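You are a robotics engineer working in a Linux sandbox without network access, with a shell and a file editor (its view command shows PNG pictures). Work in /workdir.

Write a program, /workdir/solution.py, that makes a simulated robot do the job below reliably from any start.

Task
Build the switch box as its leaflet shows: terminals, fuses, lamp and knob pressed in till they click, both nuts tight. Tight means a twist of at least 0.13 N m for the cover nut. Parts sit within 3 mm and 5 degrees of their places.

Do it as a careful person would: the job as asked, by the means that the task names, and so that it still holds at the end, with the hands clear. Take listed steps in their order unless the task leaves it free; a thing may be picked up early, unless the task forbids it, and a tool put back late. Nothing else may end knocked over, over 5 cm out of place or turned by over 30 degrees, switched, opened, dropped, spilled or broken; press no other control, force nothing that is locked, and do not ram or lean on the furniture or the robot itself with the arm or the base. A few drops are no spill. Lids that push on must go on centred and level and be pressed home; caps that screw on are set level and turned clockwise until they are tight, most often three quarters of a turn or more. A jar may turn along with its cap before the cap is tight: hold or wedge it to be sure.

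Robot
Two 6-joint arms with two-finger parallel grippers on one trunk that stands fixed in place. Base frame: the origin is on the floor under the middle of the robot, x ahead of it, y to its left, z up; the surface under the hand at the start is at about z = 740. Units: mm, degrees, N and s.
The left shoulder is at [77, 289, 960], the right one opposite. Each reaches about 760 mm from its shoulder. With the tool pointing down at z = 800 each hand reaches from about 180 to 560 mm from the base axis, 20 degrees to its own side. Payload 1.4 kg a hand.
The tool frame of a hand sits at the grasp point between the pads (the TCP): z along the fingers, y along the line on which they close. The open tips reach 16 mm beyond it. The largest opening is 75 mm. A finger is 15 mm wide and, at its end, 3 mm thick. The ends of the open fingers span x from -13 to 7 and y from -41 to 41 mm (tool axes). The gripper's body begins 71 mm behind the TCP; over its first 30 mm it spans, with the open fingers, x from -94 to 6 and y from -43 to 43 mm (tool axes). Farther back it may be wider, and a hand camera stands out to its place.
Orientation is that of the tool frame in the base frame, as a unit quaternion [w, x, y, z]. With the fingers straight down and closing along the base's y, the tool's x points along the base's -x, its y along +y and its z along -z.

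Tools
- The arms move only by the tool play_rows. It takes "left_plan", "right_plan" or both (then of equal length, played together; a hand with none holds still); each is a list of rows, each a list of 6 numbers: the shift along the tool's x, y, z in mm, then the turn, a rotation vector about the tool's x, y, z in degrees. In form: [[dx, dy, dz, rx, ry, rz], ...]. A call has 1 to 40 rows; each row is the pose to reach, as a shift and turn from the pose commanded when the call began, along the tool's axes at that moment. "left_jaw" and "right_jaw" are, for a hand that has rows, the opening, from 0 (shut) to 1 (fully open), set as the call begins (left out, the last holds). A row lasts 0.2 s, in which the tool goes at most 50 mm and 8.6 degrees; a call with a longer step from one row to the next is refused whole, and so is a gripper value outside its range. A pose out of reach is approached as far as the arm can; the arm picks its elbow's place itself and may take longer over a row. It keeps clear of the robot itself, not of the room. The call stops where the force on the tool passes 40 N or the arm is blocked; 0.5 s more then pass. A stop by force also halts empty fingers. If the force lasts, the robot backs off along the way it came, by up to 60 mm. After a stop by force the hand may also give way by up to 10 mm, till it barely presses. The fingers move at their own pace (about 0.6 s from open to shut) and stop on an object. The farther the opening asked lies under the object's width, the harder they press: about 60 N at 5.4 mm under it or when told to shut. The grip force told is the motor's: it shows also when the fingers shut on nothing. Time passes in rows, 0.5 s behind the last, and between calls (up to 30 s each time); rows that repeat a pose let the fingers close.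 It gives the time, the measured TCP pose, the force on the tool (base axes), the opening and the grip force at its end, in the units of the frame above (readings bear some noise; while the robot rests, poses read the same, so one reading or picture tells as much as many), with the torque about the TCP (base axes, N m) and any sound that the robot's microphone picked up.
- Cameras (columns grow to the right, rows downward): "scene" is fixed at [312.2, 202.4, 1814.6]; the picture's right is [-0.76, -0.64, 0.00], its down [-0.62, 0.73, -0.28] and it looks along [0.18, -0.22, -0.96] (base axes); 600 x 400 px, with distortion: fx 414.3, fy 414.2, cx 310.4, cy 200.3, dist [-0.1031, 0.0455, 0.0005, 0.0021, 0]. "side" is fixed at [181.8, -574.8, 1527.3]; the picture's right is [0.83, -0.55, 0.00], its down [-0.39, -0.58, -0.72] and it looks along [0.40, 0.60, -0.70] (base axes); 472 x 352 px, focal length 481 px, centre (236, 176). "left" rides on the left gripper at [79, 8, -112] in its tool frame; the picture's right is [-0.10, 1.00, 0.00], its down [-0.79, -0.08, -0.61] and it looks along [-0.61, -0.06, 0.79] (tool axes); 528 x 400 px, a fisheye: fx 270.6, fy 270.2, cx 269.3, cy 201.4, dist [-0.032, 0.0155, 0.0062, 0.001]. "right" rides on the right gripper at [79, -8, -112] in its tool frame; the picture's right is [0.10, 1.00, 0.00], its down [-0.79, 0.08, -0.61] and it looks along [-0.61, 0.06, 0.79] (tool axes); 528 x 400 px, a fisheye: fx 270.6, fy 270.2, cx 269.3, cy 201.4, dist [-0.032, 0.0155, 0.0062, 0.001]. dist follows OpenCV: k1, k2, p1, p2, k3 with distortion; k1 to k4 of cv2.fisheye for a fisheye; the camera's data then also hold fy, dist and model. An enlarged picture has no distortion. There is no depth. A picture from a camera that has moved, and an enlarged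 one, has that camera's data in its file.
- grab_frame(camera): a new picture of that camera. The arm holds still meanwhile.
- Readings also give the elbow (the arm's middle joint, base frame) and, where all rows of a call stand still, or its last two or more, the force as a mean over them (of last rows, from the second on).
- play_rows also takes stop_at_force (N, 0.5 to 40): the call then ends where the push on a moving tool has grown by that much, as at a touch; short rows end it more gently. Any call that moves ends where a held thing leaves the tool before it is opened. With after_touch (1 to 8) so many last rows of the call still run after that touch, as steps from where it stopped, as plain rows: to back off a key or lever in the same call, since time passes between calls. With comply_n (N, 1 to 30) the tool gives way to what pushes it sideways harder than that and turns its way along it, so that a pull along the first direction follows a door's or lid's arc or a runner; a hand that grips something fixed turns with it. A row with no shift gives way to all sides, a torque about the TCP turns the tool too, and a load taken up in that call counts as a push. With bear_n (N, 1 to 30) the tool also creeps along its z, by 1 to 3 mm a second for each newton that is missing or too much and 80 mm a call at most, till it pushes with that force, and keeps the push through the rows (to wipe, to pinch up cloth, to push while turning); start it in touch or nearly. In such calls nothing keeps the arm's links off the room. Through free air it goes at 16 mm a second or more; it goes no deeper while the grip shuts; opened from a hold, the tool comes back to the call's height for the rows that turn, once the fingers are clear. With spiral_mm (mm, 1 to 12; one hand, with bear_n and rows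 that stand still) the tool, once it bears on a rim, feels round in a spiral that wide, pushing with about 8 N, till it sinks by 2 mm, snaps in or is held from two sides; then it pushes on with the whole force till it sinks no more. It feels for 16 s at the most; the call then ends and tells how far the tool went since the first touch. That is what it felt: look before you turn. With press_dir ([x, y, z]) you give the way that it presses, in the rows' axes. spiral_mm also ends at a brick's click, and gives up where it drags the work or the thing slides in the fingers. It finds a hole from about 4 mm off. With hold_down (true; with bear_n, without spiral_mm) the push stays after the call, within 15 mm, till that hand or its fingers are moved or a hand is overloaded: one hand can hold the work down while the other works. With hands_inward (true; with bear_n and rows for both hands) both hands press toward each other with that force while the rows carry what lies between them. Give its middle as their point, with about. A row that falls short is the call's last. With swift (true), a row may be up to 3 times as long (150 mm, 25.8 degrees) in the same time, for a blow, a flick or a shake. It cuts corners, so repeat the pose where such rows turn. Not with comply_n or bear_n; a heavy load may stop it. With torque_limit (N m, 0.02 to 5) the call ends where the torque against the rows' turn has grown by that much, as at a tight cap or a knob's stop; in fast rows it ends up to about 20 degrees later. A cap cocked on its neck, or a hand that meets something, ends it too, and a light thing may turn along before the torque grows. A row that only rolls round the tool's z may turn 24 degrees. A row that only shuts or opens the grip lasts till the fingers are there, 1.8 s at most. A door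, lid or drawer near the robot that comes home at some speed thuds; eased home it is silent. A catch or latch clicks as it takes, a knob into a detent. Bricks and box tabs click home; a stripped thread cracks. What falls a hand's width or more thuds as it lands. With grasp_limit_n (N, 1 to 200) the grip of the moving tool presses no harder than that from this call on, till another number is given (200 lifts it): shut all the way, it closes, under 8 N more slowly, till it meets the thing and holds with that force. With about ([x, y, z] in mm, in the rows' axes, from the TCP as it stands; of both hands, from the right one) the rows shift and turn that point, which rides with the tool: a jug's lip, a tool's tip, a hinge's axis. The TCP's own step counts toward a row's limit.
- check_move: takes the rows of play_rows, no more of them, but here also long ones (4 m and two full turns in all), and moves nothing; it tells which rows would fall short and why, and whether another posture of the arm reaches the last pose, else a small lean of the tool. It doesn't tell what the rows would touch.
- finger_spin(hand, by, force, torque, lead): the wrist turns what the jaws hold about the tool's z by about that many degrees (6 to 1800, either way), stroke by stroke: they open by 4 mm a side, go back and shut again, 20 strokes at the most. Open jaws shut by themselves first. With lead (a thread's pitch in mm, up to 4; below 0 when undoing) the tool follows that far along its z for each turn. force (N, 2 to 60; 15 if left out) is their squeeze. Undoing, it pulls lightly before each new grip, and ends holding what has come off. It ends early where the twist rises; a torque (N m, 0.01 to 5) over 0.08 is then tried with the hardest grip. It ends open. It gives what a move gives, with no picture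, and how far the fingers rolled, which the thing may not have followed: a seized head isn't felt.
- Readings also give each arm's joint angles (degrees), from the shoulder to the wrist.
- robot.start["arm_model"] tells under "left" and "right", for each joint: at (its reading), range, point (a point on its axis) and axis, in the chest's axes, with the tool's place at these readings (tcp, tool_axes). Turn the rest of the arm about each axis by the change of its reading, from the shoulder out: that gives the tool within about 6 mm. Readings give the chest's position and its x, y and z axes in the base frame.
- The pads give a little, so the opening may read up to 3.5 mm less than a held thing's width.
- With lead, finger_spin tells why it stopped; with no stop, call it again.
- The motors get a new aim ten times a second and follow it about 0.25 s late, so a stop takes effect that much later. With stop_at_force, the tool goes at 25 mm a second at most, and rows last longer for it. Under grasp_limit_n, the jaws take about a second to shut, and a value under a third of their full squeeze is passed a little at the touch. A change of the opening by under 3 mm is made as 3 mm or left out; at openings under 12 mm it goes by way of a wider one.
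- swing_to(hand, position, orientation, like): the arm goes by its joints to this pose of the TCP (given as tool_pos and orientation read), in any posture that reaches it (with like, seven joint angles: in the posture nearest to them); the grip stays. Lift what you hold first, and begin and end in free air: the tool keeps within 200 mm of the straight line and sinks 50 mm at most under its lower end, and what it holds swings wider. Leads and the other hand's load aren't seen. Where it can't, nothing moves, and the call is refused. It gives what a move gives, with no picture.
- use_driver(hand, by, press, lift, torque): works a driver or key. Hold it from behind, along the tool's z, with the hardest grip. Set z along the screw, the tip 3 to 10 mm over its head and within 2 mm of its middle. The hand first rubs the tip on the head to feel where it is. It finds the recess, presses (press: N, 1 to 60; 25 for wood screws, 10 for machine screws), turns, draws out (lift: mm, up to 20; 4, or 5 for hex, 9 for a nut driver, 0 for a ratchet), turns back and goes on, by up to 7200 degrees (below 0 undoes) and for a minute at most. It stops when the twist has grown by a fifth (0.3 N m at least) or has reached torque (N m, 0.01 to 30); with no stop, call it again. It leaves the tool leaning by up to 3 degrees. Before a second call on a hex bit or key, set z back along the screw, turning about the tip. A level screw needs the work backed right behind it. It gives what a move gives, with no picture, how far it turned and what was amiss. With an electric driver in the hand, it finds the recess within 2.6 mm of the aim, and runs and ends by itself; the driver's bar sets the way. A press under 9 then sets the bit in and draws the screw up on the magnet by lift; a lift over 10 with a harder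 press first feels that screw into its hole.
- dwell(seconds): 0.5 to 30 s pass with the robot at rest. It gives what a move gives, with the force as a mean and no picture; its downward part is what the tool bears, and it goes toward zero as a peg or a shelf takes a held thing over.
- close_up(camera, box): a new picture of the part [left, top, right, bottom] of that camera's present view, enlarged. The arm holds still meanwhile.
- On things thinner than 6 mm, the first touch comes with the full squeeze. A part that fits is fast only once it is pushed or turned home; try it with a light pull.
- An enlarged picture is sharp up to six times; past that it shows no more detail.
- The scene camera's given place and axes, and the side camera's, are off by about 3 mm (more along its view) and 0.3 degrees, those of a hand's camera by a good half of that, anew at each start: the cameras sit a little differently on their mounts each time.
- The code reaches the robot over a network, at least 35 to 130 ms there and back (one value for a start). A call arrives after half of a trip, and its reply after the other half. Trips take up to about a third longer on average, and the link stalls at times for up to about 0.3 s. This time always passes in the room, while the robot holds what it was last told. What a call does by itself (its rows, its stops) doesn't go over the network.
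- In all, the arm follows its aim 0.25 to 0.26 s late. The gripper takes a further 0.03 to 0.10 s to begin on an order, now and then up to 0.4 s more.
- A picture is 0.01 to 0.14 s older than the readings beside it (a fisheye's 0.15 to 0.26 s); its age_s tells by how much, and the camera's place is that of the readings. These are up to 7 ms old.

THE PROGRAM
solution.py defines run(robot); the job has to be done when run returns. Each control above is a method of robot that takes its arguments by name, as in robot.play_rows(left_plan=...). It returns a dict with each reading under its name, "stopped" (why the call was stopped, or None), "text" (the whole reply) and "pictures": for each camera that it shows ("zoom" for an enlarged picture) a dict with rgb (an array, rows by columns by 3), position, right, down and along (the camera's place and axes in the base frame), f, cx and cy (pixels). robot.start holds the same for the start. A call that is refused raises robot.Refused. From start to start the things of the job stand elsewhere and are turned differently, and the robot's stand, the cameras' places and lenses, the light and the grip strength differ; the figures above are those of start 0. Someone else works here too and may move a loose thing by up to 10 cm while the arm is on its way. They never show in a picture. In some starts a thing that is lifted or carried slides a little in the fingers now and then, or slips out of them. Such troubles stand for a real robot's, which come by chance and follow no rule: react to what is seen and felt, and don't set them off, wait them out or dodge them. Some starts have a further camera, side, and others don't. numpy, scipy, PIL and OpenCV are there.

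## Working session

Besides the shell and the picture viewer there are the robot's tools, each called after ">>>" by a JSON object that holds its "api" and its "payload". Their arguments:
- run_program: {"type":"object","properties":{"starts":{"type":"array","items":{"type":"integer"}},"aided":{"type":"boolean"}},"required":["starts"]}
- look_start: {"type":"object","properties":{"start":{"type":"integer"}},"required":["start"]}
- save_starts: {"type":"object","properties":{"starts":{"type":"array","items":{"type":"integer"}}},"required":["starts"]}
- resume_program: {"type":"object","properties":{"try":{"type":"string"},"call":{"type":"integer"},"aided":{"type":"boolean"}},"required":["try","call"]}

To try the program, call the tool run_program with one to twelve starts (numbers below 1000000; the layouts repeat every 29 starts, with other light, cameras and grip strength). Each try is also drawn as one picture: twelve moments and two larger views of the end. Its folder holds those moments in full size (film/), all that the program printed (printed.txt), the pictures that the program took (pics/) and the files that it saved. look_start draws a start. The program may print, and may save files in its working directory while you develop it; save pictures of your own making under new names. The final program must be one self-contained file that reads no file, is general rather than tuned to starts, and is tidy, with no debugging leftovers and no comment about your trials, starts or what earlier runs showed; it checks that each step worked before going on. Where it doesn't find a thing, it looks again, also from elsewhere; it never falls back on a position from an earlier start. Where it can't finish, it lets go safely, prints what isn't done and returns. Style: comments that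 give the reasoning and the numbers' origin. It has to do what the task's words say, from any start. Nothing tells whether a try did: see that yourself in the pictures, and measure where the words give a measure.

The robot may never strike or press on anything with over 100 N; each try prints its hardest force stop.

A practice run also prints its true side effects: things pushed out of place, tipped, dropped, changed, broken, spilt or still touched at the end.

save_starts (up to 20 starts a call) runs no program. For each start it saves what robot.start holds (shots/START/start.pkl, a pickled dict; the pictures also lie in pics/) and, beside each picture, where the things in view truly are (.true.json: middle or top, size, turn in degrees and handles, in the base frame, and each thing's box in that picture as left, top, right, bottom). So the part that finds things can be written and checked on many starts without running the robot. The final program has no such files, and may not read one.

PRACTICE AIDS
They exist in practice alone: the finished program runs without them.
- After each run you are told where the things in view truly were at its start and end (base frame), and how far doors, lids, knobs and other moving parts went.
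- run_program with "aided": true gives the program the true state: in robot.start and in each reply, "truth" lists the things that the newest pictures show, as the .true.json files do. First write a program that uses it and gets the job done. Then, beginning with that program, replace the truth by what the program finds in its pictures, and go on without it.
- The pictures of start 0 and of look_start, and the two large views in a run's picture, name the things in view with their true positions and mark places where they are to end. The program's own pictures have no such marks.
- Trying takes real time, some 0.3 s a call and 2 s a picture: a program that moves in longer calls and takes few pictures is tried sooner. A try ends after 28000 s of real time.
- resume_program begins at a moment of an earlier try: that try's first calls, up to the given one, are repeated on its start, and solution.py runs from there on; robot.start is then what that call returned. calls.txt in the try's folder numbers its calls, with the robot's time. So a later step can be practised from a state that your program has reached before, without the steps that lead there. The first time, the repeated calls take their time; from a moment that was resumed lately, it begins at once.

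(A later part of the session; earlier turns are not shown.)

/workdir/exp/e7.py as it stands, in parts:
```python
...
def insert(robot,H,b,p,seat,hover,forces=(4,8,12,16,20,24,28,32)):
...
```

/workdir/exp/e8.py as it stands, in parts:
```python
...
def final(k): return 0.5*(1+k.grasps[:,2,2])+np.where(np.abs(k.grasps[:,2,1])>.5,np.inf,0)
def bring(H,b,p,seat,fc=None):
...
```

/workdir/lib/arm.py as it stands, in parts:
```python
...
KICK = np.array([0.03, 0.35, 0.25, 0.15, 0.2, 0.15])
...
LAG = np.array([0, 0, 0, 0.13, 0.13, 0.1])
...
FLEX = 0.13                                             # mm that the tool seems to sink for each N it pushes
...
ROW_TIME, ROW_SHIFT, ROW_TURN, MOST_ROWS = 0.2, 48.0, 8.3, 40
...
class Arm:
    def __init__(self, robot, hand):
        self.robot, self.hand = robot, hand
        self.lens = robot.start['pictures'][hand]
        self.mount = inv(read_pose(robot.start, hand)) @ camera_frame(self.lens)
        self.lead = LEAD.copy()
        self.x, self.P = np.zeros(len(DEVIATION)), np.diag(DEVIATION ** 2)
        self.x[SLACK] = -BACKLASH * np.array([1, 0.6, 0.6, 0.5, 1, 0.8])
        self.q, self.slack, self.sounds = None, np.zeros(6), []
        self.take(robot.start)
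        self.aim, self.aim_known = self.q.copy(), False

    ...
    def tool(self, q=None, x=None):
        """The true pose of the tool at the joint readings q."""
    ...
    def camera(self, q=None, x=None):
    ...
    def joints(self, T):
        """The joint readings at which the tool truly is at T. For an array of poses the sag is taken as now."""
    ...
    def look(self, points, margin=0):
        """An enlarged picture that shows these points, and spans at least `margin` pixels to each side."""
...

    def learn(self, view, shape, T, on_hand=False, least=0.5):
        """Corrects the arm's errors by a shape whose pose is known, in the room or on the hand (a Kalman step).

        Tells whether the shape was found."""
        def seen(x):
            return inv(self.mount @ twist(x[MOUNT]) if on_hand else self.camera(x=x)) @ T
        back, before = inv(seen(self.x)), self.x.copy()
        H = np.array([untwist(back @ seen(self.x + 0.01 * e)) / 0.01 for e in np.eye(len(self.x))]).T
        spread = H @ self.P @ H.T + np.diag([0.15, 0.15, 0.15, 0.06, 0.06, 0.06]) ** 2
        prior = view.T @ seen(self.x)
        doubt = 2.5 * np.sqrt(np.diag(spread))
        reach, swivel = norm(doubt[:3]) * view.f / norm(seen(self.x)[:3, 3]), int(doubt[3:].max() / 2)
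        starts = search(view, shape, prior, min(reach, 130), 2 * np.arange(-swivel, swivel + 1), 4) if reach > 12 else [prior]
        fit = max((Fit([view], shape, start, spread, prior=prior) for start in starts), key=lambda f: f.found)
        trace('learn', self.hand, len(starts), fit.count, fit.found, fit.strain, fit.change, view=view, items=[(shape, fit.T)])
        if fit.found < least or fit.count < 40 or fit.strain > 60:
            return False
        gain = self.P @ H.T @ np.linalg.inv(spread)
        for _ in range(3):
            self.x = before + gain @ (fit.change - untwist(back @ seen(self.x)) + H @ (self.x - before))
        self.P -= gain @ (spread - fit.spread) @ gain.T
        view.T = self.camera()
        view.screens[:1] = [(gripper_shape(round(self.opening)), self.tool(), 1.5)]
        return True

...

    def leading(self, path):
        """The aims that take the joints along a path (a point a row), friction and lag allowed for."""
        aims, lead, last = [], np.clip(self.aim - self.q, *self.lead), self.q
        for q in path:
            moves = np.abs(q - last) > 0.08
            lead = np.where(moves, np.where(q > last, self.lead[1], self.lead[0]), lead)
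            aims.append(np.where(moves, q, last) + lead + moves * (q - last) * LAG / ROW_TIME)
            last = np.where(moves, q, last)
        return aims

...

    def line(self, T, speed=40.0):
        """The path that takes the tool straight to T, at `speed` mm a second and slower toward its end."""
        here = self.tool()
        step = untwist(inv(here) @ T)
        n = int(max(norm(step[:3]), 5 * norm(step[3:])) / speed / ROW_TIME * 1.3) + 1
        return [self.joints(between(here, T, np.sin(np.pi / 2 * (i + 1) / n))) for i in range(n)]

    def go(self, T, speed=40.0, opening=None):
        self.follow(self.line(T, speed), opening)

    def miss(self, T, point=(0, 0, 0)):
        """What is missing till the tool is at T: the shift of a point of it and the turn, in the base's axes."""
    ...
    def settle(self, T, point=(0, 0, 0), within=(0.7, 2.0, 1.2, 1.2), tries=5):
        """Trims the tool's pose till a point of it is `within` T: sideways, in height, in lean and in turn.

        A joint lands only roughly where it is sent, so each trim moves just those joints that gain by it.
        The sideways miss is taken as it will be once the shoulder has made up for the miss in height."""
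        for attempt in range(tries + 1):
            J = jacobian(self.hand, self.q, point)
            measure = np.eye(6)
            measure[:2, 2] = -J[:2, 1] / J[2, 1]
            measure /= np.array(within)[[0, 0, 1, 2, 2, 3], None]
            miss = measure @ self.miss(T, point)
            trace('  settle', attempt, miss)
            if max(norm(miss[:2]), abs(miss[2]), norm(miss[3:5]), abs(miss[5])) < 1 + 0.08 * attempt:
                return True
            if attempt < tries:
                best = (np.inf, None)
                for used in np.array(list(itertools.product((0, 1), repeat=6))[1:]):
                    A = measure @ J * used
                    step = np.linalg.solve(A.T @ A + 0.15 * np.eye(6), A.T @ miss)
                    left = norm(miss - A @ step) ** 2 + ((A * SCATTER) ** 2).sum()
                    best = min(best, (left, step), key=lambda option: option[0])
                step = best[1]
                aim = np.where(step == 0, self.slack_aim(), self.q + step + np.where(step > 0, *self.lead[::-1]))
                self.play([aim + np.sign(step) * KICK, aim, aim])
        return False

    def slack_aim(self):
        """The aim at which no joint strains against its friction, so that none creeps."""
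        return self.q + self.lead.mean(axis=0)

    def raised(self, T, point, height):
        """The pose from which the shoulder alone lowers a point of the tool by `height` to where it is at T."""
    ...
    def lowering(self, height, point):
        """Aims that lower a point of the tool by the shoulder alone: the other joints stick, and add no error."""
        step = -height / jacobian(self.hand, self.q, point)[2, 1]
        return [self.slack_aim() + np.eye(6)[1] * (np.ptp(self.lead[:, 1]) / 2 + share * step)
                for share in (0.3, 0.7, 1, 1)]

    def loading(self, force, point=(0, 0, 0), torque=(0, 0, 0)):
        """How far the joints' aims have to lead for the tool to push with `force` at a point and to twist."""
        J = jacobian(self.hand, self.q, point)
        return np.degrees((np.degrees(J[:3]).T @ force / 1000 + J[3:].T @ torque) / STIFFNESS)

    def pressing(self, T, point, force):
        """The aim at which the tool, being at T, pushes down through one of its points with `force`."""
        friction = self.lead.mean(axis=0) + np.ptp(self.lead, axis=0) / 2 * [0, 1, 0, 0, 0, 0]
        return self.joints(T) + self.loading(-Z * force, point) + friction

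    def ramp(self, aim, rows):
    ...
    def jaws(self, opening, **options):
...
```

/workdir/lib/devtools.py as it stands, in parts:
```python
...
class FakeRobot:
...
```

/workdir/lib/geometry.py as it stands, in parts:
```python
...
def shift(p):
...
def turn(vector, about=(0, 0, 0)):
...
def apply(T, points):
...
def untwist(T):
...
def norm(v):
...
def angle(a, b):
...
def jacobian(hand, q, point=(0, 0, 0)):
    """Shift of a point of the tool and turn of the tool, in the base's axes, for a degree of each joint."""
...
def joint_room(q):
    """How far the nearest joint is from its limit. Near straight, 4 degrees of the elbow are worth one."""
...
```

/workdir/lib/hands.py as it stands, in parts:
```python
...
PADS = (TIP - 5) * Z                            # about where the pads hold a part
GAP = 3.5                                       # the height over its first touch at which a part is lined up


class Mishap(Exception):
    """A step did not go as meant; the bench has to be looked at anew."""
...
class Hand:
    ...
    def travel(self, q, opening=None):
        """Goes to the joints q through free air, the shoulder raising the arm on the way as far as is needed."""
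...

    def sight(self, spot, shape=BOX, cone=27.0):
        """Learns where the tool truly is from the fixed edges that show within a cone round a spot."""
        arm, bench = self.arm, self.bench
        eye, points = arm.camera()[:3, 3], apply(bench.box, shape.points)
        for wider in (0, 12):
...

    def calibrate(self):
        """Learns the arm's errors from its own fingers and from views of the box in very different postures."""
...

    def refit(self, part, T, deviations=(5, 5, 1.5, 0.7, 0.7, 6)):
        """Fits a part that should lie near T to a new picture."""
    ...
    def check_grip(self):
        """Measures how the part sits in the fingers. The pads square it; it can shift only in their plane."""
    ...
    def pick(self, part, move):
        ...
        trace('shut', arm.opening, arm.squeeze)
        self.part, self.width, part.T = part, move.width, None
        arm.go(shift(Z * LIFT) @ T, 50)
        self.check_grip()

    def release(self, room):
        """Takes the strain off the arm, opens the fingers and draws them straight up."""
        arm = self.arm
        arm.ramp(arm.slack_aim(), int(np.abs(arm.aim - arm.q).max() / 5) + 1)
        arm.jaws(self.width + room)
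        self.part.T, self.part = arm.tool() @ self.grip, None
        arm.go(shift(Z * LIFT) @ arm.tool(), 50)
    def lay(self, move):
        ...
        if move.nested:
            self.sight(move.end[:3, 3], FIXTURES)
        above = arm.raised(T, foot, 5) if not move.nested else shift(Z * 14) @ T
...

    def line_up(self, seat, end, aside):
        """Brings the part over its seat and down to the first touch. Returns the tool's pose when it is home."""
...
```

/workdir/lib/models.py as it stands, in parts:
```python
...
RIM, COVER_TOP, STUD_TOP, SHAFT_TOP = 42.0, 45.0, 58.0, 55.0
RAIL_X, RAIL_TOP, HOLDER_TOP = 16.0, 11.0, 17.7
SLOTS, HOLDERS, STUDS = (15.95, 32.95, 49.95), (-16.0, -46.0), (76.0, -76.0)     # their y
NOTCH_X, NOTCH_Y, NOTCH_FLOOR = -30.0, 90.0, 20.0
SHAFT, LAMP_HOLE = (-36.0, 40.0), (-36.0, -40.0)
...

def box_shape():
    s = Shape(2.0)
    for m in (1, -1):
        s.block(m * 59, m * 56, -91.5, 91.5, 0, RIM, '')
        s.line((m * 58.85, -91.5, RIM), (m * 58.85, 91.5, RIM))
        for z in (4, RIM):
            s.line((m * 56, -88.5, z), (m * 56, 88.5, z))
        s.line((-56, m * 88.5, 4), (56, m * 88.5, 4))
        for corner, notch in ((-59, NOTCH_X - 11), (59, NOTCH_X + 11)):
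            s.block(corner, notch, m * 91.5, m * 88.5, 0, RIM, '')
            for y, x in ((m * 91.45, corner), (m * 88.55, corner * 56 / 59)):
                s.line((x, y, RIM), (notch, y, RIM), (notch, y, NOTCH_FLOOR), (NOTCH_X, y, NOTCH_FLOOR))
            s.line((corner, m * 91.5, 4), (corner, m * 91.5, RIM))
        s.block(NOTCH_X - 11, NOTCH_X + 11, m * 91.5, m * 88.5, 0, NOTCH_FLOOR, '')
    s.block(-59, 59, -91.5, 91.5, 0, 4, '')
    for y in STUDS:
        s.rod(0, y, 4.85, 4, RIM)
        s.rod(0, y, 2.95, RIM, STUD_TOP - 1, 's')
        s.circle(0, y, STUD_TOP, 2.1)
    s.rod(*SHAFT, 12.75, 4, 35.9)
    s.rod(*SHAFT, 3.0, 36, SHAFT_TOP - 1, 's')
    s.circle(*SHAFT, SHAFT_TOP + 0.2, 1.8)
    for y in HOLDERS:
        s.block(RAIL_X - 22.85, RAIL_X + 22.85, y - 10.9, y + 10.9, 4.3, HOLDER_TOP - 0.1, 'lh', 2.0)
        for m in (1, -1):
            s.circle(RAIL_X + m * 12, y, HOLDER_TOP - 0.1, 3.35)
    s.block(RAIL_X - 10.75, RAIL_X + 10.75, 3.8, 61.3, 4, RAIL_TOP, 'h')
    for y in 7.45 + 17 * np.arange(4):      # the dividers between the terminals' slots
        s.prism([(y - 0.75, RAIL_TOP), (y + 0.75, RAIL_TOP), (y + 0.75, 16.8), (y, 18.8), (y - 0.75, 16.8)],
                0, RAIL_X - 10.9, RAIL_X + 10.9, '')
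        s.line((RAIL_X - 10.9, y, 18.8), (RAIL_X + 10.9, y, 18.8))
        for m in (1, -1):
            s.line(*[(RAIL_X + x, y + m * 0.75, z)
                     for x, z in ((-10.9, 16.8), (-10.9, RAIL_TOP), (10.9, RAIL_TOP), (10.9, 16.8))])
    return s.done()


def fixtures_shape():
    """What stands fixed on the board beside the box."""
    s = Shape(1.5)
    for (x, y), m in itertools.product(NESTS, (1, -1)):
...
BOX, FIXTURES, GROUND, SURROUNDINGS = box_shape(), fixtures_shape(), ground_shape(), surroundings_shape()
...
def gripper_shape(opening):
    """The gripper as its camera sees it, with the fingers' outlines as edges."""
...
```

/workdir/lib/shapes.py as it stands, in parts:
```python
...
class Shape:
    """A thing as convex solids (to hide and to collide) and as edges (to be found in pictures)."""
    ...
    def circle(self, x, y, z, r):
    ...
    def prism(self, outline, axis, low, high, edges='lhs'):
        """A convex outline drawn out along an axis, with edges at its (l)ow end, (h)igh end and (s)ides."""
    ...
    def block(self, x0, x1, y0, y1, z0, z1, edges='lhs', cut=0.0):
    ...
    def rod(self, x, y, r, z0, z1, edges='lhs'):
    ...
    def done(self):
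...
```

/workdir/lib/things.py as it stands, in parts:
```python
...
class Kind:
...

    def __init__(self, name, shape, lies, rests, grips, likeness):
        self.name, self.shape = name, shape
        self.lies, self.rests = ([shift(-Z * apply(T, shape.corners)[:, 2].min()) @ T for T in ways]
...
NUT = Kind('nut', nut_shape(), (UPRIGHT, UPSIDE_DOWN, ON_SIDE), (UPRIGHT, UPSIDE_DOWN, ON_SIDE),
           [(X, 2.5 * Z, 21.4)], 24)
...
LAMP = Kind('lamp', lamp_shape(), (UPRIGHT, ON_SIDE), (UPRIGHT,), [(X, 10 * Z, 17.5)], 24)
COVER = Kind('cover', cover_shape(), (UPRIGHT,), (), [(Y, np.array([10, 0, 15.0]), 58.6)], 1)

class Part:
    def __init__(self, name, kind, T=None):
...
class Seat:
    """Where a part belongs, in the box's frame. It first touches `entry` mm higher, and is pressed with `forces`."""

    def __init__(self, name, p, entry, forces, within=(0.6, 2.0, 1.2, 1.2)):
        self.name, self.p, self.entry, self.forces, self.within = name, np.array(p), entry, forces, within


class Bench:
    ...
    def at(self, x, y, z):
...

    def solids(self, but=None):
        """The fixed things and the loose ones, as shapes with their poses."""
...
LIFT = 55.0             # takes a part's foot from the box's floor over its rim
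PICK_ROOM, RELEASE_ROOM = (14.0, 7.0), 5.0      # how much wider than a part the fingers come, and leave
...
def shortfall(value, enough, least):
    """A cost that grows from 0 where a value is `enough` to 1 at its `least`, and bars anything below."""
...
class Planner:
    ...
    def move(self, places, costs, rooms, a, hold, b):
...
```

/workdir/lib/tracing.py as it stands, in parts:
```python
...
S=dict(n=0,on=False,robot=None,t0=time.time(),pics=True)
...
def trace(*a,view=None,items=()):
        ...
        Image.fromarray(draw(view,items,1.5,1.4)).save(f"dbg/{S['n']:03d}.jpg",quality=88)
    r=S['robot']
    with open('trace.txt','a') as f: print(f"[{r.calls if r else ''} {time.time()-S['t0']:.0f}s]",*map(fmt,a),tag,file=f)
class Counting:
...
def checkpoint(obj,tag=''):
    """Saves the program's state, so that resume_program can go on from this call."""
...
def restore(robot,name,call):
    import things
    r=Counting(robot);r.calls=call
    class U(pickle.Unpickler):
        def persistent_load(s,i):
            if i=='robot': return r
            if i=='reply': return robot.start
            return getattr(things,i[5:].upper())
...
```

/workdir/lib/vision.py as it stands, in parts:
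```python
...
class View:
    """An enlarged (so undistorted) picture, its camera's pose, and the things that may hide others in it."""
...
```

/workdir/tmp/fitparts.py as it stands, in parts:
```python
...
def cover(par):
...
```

View /workdir/tmp/m.png

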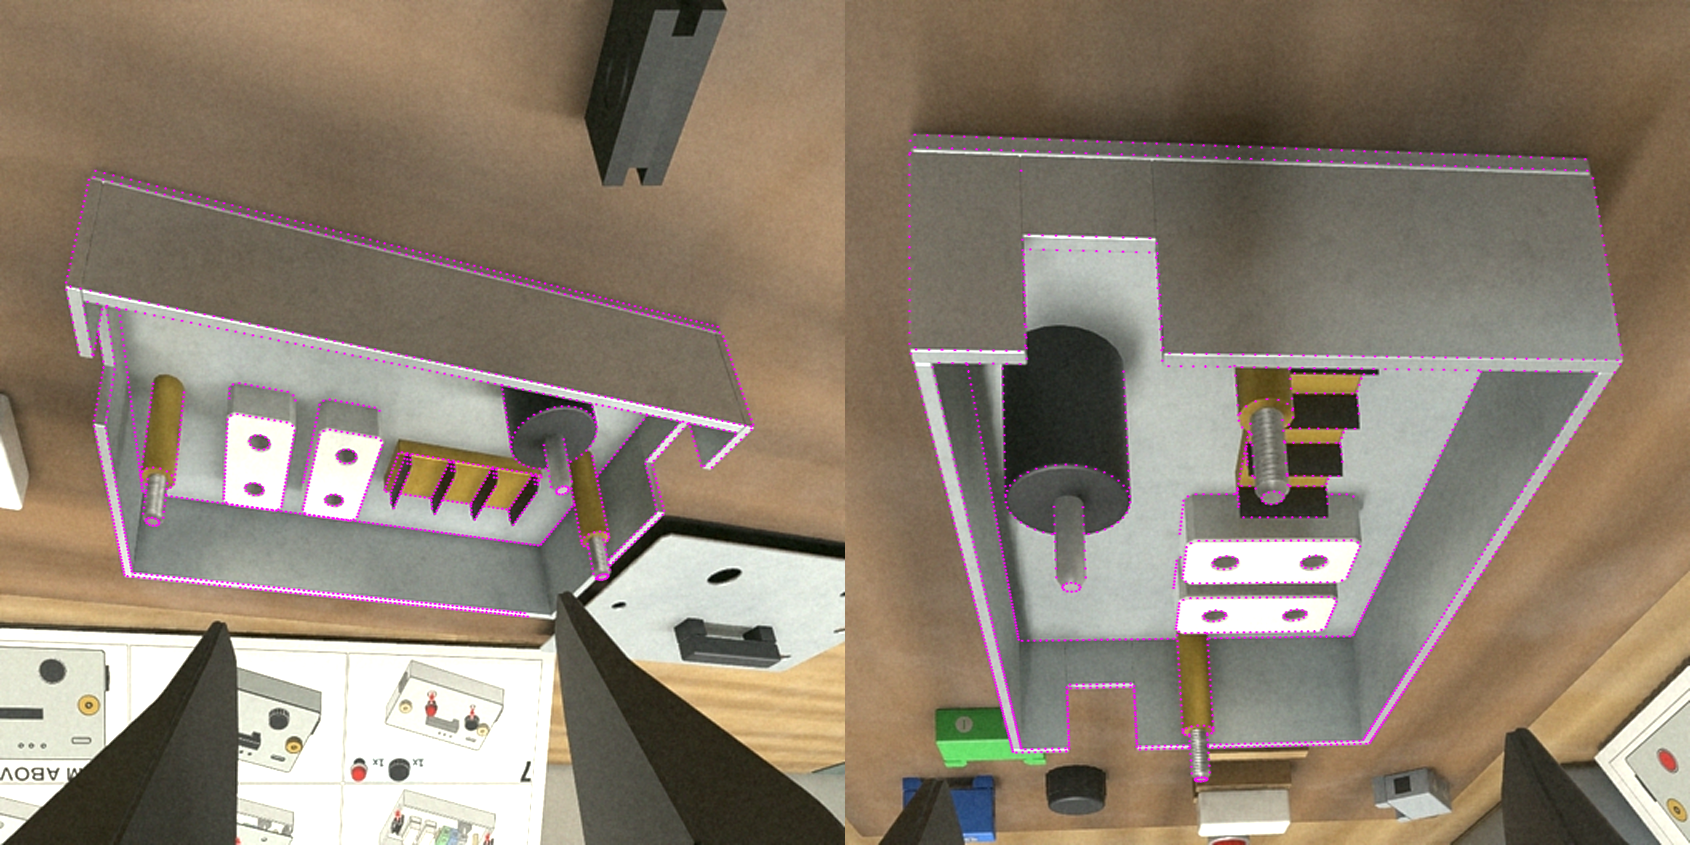

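```bash
cd /workdir && python3 - <<'E'
p='/workdir/lib/models.py';s=open(p).read()
a=s.index('def box_shape');b=s.index('def fixtures_shape')
s=s[:a]+'''def box_shape():
    s = Shape(2.0)
    for m in (1, -1):
        s.block(m * 58.9, m * 56, -91.5, 91.5, 0, RIM, '')
        s.line((m * 58.9, -91.5, RIM), (m * 58.9, 91.5, RIM))
        for z in (4.3, RIM):
            s.line((m * 56, -88.5, z), (m * 56, 88.5, z))
        s.line((-56, m * 88.5, 4.3), (56, m * 88.5, 4.3))
        for z in (1.1, 3.6):        # the base plate
            s.line((-59, m * 91.6, z), (59, m * 91.6, z))
            s.line((m * 59, -91.6, z), (m * 59, 91.6, z))
        for corner, notch in ((-58.9, NOTCH_X - 11), (58.9, NOTCH_X + 11)):
            s.block(corner, notch, m * 91.5, m * 88.5, 0, RIM, '')
            for y, x in ((m * 91.5, corner), (m * 88.5, corner * 56 / 59)):
                s.line((x, y, RIM), (notch, y, RIM), (notch, y, NOTCH_FLOOR), (NOTCH_X, y, NOTCH_FLOOR))
            s.line((corner, m * 91.5, 4), (corner, m * 91.5, RIM))
        s.block(NOTCH_X - 11, NOTCH_X + 11, m * 91.5, m * 88.5, 0, NOTCH_FLOOR, '')
    s.block(-58.9, 58.9, -91.5, 91.5, 0, 4.3, '')
    for y in STUDS:
        s.rod(0, y, 4.85, 4, RIM)
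        s.rod(0, y, 2.85, RIM, STUD_TOP - 1, 's')
        s.circle(0, y, STUD_TOP, 1.9)
    s.rod(*SHAFT, 12.8, 4, 35.85)
    s.rod(*SHAFT, 3.0, 36, SHAFT_TOP - 1, 's')
    s.circle(*SHAFT, SHAFT_TOP + 0.2, 1.8)
    for y in HOLDERS:
        s.block(RAIL_X - 22.9, RAIL_X + 22.9, y - 10.85, y + 10.85, 4.6, HOLDER_TOP, 'lh', 2.0)
        for m in (1, -1):
            s.circle(RAIL_X + m * 12, y, HOLDER_TOP, 3.35)
    s.block(RAIL_X - 11, RAIL_X + 11, 4, 61.9, 4, RAIL_TOP, 'h')
    for y in 7.5 + 17 * np.arange(4):       # the dividers between the terminals' slots
        s.prism([(y - 0.65, RAIL_TOP), (y + 0.65, RAIL_TOP), (y + 0.65, 17), (y, 19.1), (y - 0.65, 17)],
                0, RAIL_X - 11, RAIL_X + 11, '')
        s.line((RAIL_X - 11, y, 19.1), (RAIL_X + 11, y, 19.1))
        for m in (1, -1):
            s.line(*[(RAIL_X + x, y + m * 0.65, z) for x, z in ((-11, 17), (-11, RAIL_TOP), (11, RAIL_TOP), (11, 17))])
    return s.done()


'''+s[b:]
s=s.replace("RAIL_X, RAIL_TOP, HOLDER_TOP = 16.0, 11.0, 17.7","RAIL_X, RAIL_TOP, HOLDER_TOP = 15.95, 11.0, 18.0").replace("(15.95, 32.95, 49.95), (-16.0, -46.0)","(16.0, 33.0, 50.0), (-15.9, -45.9)")
open(p,'w').write(s)

# keep views + fitted poses for later model refinement
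p='/workdir/lib/tracing.py';s=open(p).read()
s=s.replace("    r=S['robot']\n    with open","""        import things
        names={id(getattr(things,k)):k for k in('BOX','FIXTURES')};names.update({id(k.shape):k.name for k in vars(things).values() if type(k).__name__=='Kind'})
        def nm(sh): return names.get(id(sh),'gripper')
        with open(f"dbg/{S['n']:03d}.pkl",'wb') as f: pickle.dump(dict(what=a[0],call=S['robot'].calls if S['robot'] else 0,rgb=view.rgb,f=view.f,centre=view.centre,T=view.T,items=[(nm(i[0]),i[1]) for i in items],screens=[(nm(sh),T,g,sh.high[1] if nm(sh)!='gripper' else 2*(abs(sh.hulls[0][0,1])-.4)) for sh,T,g in view.screens]),f)
    r=S['robot']
    with open""")
open(p,'w').write(s)
p='/workdir/lib/devtools.py';s=open(p).read()
s+='''
def load_dbg(f):
    import things
    d=pickle.load(open(f,'rb'))
    def sh(n,w=0): return gripper_shape(round(w)) if n=='gripper' else getattr(things,n) if n.isupper() else getattr(things,n.upper()).shape
    v=View(dict(rgb=d['rgb'],f=d['f'],cx=d['centre'][0]+.5,cy=d['centre'][1]+.5),d['T'],[(sh(n,w),T,g) for n,T,g,w in d['screens']])
    return d['what'],v,d['items']
'''
open(p,'w').write(s)

p='/workdir/lib/arm.py';s=open(p).read()
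a=s.index('    def leading(');b=s.index('    def line(')
s=s[:a]+'''    def bearing(self, q):
        """How far the joints' aims have to lead to bear the load in the hand."""
        weight, middle = self.load
        return self.loading(Z * weight, middle, q=q) if weight else np.zeros(6)

    def leading(self, path):
        """The aims that take the joints along a path (a point a row), with friction, lag and load allowed for."""
        lead = np.clip(self.aim - self.q - self.bearing(self.q), *self.lead)
        aims, last, sense = [], self.q, np.zeros(6)
        for q in path:
            moves = np.abs(q - last) > 0.08
            now = np.where(moves, np.sign(q - last), sense)
            lead = np.where(moves, np.where(q > last, *self.lead[::-1]), lead)
            aims.append(np.where(moves, q, last) + lead + moves * (q - last) * LAG / ROW_TIME
                        + (now != sense) * now * KICK / 2 + self.bearing(q))
            last, sense = np.where(moves, q, last), now
        return aims

    def follow(self, path, opening=None, rests=3, **options):
        """Goes along a path of joint readings. Three rows of rest let the arm stand still in the next picture."""
        before, path = self.q, list(path) + [path[-1]] * rests
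        self.play(self.leading(path), opening, **options)
        # A joint that has slid some way shows its friction.
        lead, slid = self.aim - self.q - self.bearing(self.q), self.q - before
        for k, sense in enumerate((-1, 1)):
            shows = (sense * slid > 2) & (np.abs(lead - self.lead[k]) < 0.6) & (rests == 3)
            self.lead[k] += 0.12 * shows * (lead - self.lead[k])
        trace('  lead', np.where(np.abs(slid) > 2, lead, np.nan), self.load[0])

'''+s[b:]
s=s.replace('''    def go(self, T, speed=40.0, opening=None):
        self.follow(self.line(T, speed), opening)
''','''    def go(self, T, speed=40.0, opening=None, rests=3):
        self.follow(self.line(T, speed), opening, rests)
''')
s=s.replace("self.q, self.slack, self.sounds = None, np.zeros(6), []","self.q, self.slack, self.sounds, self.load = None, np.zeros(6), [], (0, None)")
s=s.replace("aim = np.where(step == 0, self.slack_aim(), self.q + step + np.where(step > 0, *self.lead[::-1]))","aim = self.slack_aim() + step + np.sign(step) * self.friction()")
s=s.replace('''        return self.q + self.lead.mean(axis=0)
''','''        return self.q + self.lead.mean(axis=0) + self.bearing(self.q)

    def friction(self):
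        return np.ptp(self.lead, axis=0) / 2
''')
s=s.replace('''        return [self.slack_aim() + np.eye(6)[1] * (np.ptp(self.lead[:, 1]) / 2 + share * step)
                for share in (0.3, 0.7, 1, 1)]''','''        return [self.slack_aim() + np.eye(6)[1] * (self.friction() + share * step) for share in (0.5, 0.8, 1, 1, 1)]''')
s=s.replace('''    def loading(self, force, point=(0, 0, 0), torque=(0, 0, 0)):''','''    def loading(self, force, point=(0, 0, 0), torque=(0, 0, 0), q=None):''').replace('''        J = jacobian(self.hand, self.q, point)
        return np.degrees(''','''        J = jacobian(self.hand, self.q if q is None else q, point)
        return np.degrees(''')
s=s.replace('''        friction = self.lead.mean(axis=0) + np.ptp(self.lead, axis=0) / 2 * [0, 1, 0, 0, 0, 0]
        return self.joints(T) + self.loading(-Z * force, point) + friction''','''        return self.slack_aim() + self.joints(T) - self.q + self.loading(-Z * force, point) + np.eye(6)[1] * self.friction()''')
s=s.replace("def learn(self, view, shape, T, on_hand=False, least=0.5):","def learn(self, view, shape, T, on_hand=False, play=0.15):")
s=s.replace("np.diag([0.15, 0.15, 0.15, 0.06, 0.06, 0.06]) ** 2","np.diag([play, play, 0.15, 0.06, 0.06, 0.4 * play]) ** 2").replace("fit.found < least","fit.found < 0.45")
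s=s.replace("        Tells whether the shape was found.","        The shape may have so many mm of `play` on the level. Tells whether it was found.")
open(p,'w').write(s)

p='/workdir/lib/hands.py';s=open(p).read()
a=s.index('    def sight(');b=s.index('    def calibrate')
s=s[:a]+'''    def sight(self, spot, landmarks=None):
        """Learns where the tool truly is from the landmarks (shape, pose, play) that show round a spot."""
        arm = self.arm
        landmarks = landmarks or self.bench.landmarks()
        eye = arm.camera()[:3, 3]
        points = np.vstack([apply(T, shape.points) for shape, T, _ in landmarks])
        # A cover in the hand hides all but the box's near wall, so that has to show from end to end.
        for cone in (48, 60) if self.part is self.bench.cover else (28, 40):
            view = self.look(np.vstack([points[angle(points - eye, spot - eye) < cone], spot]), margin=50)
            screens, found = view.screens, False
            for shape, T, play in landmarks:
                view.screens = [screen for screen in screens if screen[0] is not shape]
                found |= arm.learn(view, shape, T, play=play)
            if found:
                return view
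        raise Mishap('the %s hand does not find the box' % arm.hand)

'''+s[b:]
s=s.replace("self.sight(move.end[:3, 3], FIXTURES)","self.sight(move.end[:3, 3], [(FIXTURES, self.bench.box, 0.7)])")
s=s.replace('''        self.part, self.width, part.T = part, move.width, None
''','''        self.part, self.width, part.T = part, move.width, None
        arm.load = part.kind.weight, self.grip[:3, 3]
''')
s=s.replace('''        arm.ramp(arm.slack_aim(), int(np.abs(arm.aim - arm.q).max() / 5) + 1)
        arm.jaws(self.width + room)
''','''        arm.load = 0, None
        self.relax()
        arm.jaws(self.width + room)
''')
s=s.replace('''    def release(self, room):''','''    def relax(self):
        self.arm.ramp(self.arm.slack_aim(), int(np.abs(self.arm.aim - self.arm.q).max() / 5) + 1)

    def release(self, room):''')
a=s.index('    def line_up')
s=s[:a]+'''    def land(self, seat, end, aside):
        """Lines the part up over its seat and lowers it to the first touch. Returns the tool's pose when it is home."""
        arm = self.arm
        for _ in range(3):
            self.sight(end[:3, 3], self.bench.landmarks(seat))
            foot = apply(self.grip, (0, 0, self.part.kind.shape.low[2]))
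            above = arm.raised(shift(Z * seat.entry + aside) @ end @ inv(self.grip), foot, seat.gap)
            if norm(arm.miss(above, foot)[:3]) < 6:
                break
            arm.go(above)
        self.check_grip()
        home = shift(aside) @ end @ inv(self.grip)
        above = arm.raised(shift(Z * seat.entry) @ home, foot, seat.gap)
        arm.settle(above, foot, seat.within, 6)
        arm.play(arm.lowering(seat.gap + 5 - arm.miss(above, foot)[2], foot))
        trace('landed', arm.miss(home, foot), arm.force)
        return end @ inv(self.grip), foot

    def seat(self, seat, end):
        """Puts the part on its seat and presses it home."""
        arm = self.arm
        self.travel(arm.joints(shift(Z * LIFT) @ end @ inv(self.grip)))
        for aside in [(0, 0, 0), (-0.7, 0, 0), (0.7, 0, 0), (0, 0, 0), (-1.4, 0, 0), (1.4, 0, 0)]:
            home, foot = self.land(seat, end, aside)
            arm.sounds.clear()
            for force in (3, *seat.forces):
                arm.ramp(arm.pressing(shift(Z * (seat.entry - 5) * (force == 3)) @ home, foot, force), 3)
                height = FLEX * force - arm.miss(home, foot)[2]
                trace('press', force, height, arm.miss(home, foot), arm.force, arm.sounds)
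                if arm.sounds or height > seat.entry - 1.8 and (force > 3 or seat.free):
                    break
            if arm.sounds or height < 2.5:
                return True
            self.relax()
            arm.go(arm.raised(shift(Z * seat.entry) @ home, foot, seat.gap), 25)
        return False
'''
s=s.replace("GAP = 3.5                                       # the height over its first touch at which a part is lined up\n","")
open(p,'w').write(s)

p='/workdir/lib/things.py';s=open(p).read()
s=s.replace('''    def __init__(self, name, p, entry, forces, within=(0.6, 2.0, 1.2, 1.2)):
        self.name, self.p, self.entry, self.forces, self.within = name, np.array(p), entry, forces, within
''','''    def __init__(self, name, p, entry, forces, within=(0.6, 2.0, 1.2, 1.2), gap=3.5, free=False):
        self.name, self.p, self.entry, self.forces, self.within = name, np.array(p), entry, forces, within
        self.gap, self.free = gap, free
''')
s=s.replace('''    def solids(self, but=None):''','''    def landmarks(self, seat=None):
        """The shapes that tell where a seat is, with their play in mm. The cover has some on its studs."""
        if not self.cover.seated:
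            return [(BOX, self.box, 0.15)]
        if seat and seat.name == 'lamp':
            return [(COVER.shape, self.cover.T, 0.15)]
        return [(COVER.shape, self.cover.T, 0.5), (BOX, self.box, 0.15)]

    def solids(self, but=None):''')
s=s.replace("def __init__(self, name, shape, lies, rests, grips, likeness):\n        self.name, self.shape = name, shape","def __init__(self, name, shape, lies, rests, grips, likeness, weight=0.0):\n        self.name, self.shape, self.weight = name, shape, weight")
s=s.replace("58.6)], 1)","60)], 1, 1.5)")
open(p,'w').write(s)
E
cat > tmp/lead.py <<'E'
import sys;sys.path.insert(0,'/workdir/lib')
from hands import *
from tracing import *
import tracing
from devtools import FakeRobot
for c in (121,149):
    R=FakeRobot(5);R.Refused=Exception
    b,H,h,m=restore(R,'014_start5',c);a=h.arm
    print(a.aim-a.q,a.lead[0],a.lead[1],a.loading(Z*1.,h.grip[:3,3]),sep='\n')
E
python3 tmp/lead.py; rm -f trace.txt
```

```text
[ 0.11 -1.76 -0.7   0.25 -0.4  -0.48]
[-0.32 -1.5  -0.79 -0.63 -0.57 -0.51]
[0.29 1.15 0.61 0.58 0.63 0.5 ]
[ 0.   -0.29 -0.2  -0.18 -0.04  0.01]
[ 0.3  -2.69 -1.74 -0.67 -0.36 -0.42]
[-0.3  -1.5  -0.81 -0.54 -0.57 -0.53]
[0.28 1.26 0.64 0.52 0.63 0.49]
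[ 0.   -0.38 -0.25 -0.53  0.03  0.01]
```

```bash
cd /workdir && sed -i 's/60)\], 1, 1.5)/60)], 1, 2.1)/' lib/things.py && cat >> lib/things.py <<'E'


def strokes(arm, seat, grasps):
    """For each grasp of a nut on its stud, the longest clockwise stroke that the arm can follow: start, degrees."""
    yaws = np.arange(180, -180, -6)
    T = (seat @ np.array([turn(Z * yaw) for yaw in yaws]))[:, None] @ grasps
    follows = joint_room(arm.joints(T)) > 4
    run, longest, last = np.zeros((3, len(grasps)))
    for k in range(2 * len(yaws)):
        run = (run + 1) * follows[k % len(yaws)]
        last, longest = np.where(run > longest, k, last), np.maximum(run, longest)
    return 180 - 6 * (last - longest + 1), 6 * (longest - 1)
E
cat > exp/e9.py <<'E'
import sys;sys.path.insert(0,'/workdir/lib')
from devtools import *
from hands import *
from tracing import *
exec(open('/workdir/exp/e8.py').read().split('def run')[0])
def fit_in(H,b,p,seat):
    h,m=bring(H,b,p,seat);checkpoint((b,H,h,m),'held '+p.name)
    ok=h.seat(seat,m.end)
    h.release(RELEASE_ROOM+1);p.T=m.end;p.seated=True
    h.sight(m.end[:3,3],b.landmarks(seat));f=h.refit(p,m.end,(1,1,3,1,1,1))
    trace('SEATED',ok,p.name,untwist(inv(b.box)@f.T));checkpoint((b,H),'seated '+p.name)
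def nut(H,b,p,y):
    seat=Seat('nut',(0,y,52.4),13,(),free=True);S=b.at(*seat.p);k=NUT
    fc=np.array([shortfall(strokes(h.arm,S,k.grasps)[1],200,60) for h in H.values()])[:,None]+final(k)
    h,m=bring(H,b,p,seat,fc);a=h.arm
    st,deg=strokes(a,S,m.grasp[None]);end=S@turn(Z*st[0]);trace('stroke',st,deg)
    checkpoint((b,H,h,m,seat,end,deg[0]),'held nut')
    h.travel(a.joints(shift(Z*LIFT)@end@inv(h.grip)))
    home,foot=h.land(seat,end,(0,0,0))
    a.ramp(a.pressing(shift(Z*8)@home,foot,3),3);trace('pushed',a.miss(home,foot),a.force,a.sounds)
    checkpoint((b,H,h,m,seat,end,deg[0]),'nut on stud')
    h.sight(end[:3,3]);h.check_grip();trace('nut at',untwist(inv(b.box)@a.tool()@h.grip))
def run(robot):
    b,H=restore(robot,'014_start5',34)
    for h in H.values(): h.arm.load=(0,None)
    def of(n): return sorted([p for p in b.parts if p.name.startswith(n)],key=lambda p:p.T[1,3])
    for p,m in zip(of('cable'),(-1,1)): fit_in(H,b,p,Seat('g',(NOTCH_X,m*90,29.3),21,(6,),(0.45,2,1.2,1.5),7,True))
    fit_in(H,b,b.cover,Seat('c',(0,0,45),16,(4,),(0.6,2,0.8,0.35),4.5,True))
    fit_in(H,b,of('fluted')[0],Seat('knob',(*SHAFT,54),9,(8,16,24,30)))
    fit_in(H,b,of('pilot')[0],Seat('lamp',(*LAMP_HOLE,45.2),16,(8,16,24,30)))
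    nut(H,b,of('cover n')[1],76)
E
cp exp/e9.py solution.py; ls runs/014_start5/ckpt
```

```text
0032.pkl
0040.pkl
0112.pkl
0121.pkl
0139.pkl
0149.pkl
```

>>> {"api": "resume_program", "payload": {"try": "014_start5", "call": 34, "aided": true}}

```text
start 5: the program crashed; ended at 74 s after 0 calls; force stops 0; side effects: none; picture: runs/015_start5/film.png
truly, at the start (base frame, mm): cable grommet middle [409.0, -7.0, 765.0], turned -76.0 degrees; cable grommet middle [440.0, 126.0, 765.0], turned 72.0 degrees; cover panel middle [606.0, 195.0, 776.0], turned -90.0 degrees; grey terminal middle [647.0, -292.0, 759.0], turned 33.0 degrees; blue terminal middle [421.0, -270.0, 766.0], turned -90.0 degrees; green terminal middle [448.0, -197.0, 759.0], turned 89.0 degrees; fuse carrier middle [559.0, -173.0, 761.0], turned -89.0 degrees; cover nut middle [407.0, 285.0, 759.0], turned -71.0 degrees; fuse carrier middle [556.0, -265.0, 768.0], turned -90.0 degrees; cover nut middle [343.0, -273.0, 747.0], turned -23.0 degrees; pilot lamp middle [556.0, -325.0, 768.0], turned 90.0 degrees; fluted knob middle [479.0, -266.0, 760.0], turned 68.0 degrees; switch box middle [521.0, -30.0, 781.0], turned -90.0 degrees; assembly board middle [521.0, -30.0, 752.0], turned -90.0 degrees
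truly, at the end (base frame, mm): cable grommet middle [409.0, -7.0, 765.0], turned -76.0 degrees; cable grommet middle [440.0, 126.0, 765.0], turned 72.0 degrees; cover panel middle [606.0, 195.0, 776.0], turned -90.0 degrees; grey terminal middle [647.0, -292.0, 759.0], turned 33.0 degrees; blue terminal middle [421.0, -270.0, 766.0], turned -90.0 degrees; green terminal middle [448.0, -197.0, 759.0], turned 89.0 degrees; fuse carrier middle [559.0, -173.0, 761.0], turned -89.0 degrees; cover nut middle [407.0, 285.0, 759.0], turned -71.0 degrees; fuse carrier middle [556.0, -265.0, 768.0], turned -90.0 degrees; cover nut middle [343.0, -273.0, 747.0], turned -23.0 degrees; pilot lamp middle [556.0, -325.0, 768.0], turned 90.0 degrees; fluted knob middle [479.0, -266.0, 760.0], turned 68.0 degrees; switch box middle [521.0, -30.0, 781.0], turned -90.0 degrees; assembly board middle [521.0, -30.0, 752.0], turned -90.0 degrees; folded work shirt middle [489.0, 496.0, 769.0], turned -89.0 degrees; folded work shirt middle [506.0, 501.0, 749.0], turned -91.0 degrees
Traceback (most recent call last):
  File "solution.py", line 24, in run
    b,H=restore(robot,'014_start5',34)
        ~~~~~~~^^^^^^^^^^^^^^^^^^^^^^^
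  File "/workdir/lib/tracing.py", line 52, in restore
    obj,S['n']=U(open(f'/workdir/runs/{name}/ckpt/{call:04d}.pkl','rb')).load()
                 ~~~~^^^^^^^^^^^^^^^^^^^^^^^^^^^^^^^^^^^^^^^^^^^^^^^^^^
FileNotFoundError: [Errno 2] No such file or directory: '/workdir/runs/014_start5/ckpt/0034.pkl'
```

```bash
cd /workdir && sed -i "s/'014_start5',34/'014_start5',32/" exp/e9.py && cp exp/e9.py solution.py
```

```text
(no output)
```

>>> {"api": "resume_program", "payload": {"try": "014_start5", "call": 32}}

```text
start 5: the program ran to its end; ended at 353 s after 197 calls; force stops 0; side effects: sb nut0 is still touched; picture: runs/016_start5/film.png
truly, at the start (base frame, mm): cable grommet middle [409.0, -7.0, 765.0], turned -76.0 degrees; cable grommet middle [440.0, 126.0, 765.0], turned 72.0 degrees; cover panel middle [606.0, 195.0, 776.0], turned -90.0 degrees; grey terminal middle [647.0, -292.0, 759.0], turned 33.0 degrees; blue terminal middle [421.0, -270.0, 766.0], turned -90.0 degrees; green terminal middle [448.0, -197.0, 759.0], turned 89.0 degrees; fuse carrier middle [559.0, -173.0, 761.0], turned -89.0 degrees; cover nut middle [407.0, 285.0, 759.0], turned -71.0 degrees; fuse carrier middle [556.0, -265.0, 768.0], turned -90.0 degrees; cover nut middle [343.0, -273.0, 747.0], turned -23.0 degrees; pilot lamp middle [556.0, -325.0, 768.0], turned 90.0 degrees; fluted knob middle [479.0, -266.0, 760.0], turned 68.0 degrees; switch box middle [521.0, -30.0, 781.0], turned -90.0 degrees; assembly board middle [521.0, -30.0, 752.0], turned -90.0 degrees
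truly, at the end (base frame, mm): cable grommet middle [489.0, -119.0, 781.0], turned -88.0 degrees; cover panel middle [516.0, -28.0, 806.0], turned -88.0 degrees; grey terminal middle [647.0, -292.0, 759.0], turned 33.0 degrees; blue terminal middle [421.0, -270.0, 766.0], turned -90.0 degrees; green terminal middle [448.0, -197.0, 759.0], turned 90.0 degrees; fuse carrier middle [559.0, -173.0, 761.0], turned -91.0 degrees; cover nut middle [537.0, 36.0, 804.0], turned 60.0 degrees; fuse carrier middle [556.0, -265.0, 768.0], turned -90.0 degrees; cover nut middle [343.0, -273.0, 747.0], turned -23.0 degrees; pilot lamp middle [481.0, -69.0, 796.0], turned -74.0 degrees; fluted knob middle [479.0, 11.0, 804.0], turned 153.0 degrees; switch box middle [517.0, -28.0, 781.0], turned -88.0 degrees; assembly board middle [521.0, -30.0, 752.0], turned -90.0 degrees; switch box leaflet middle [816.0, -63.0, 873.0], turned -85.0 degrees
```

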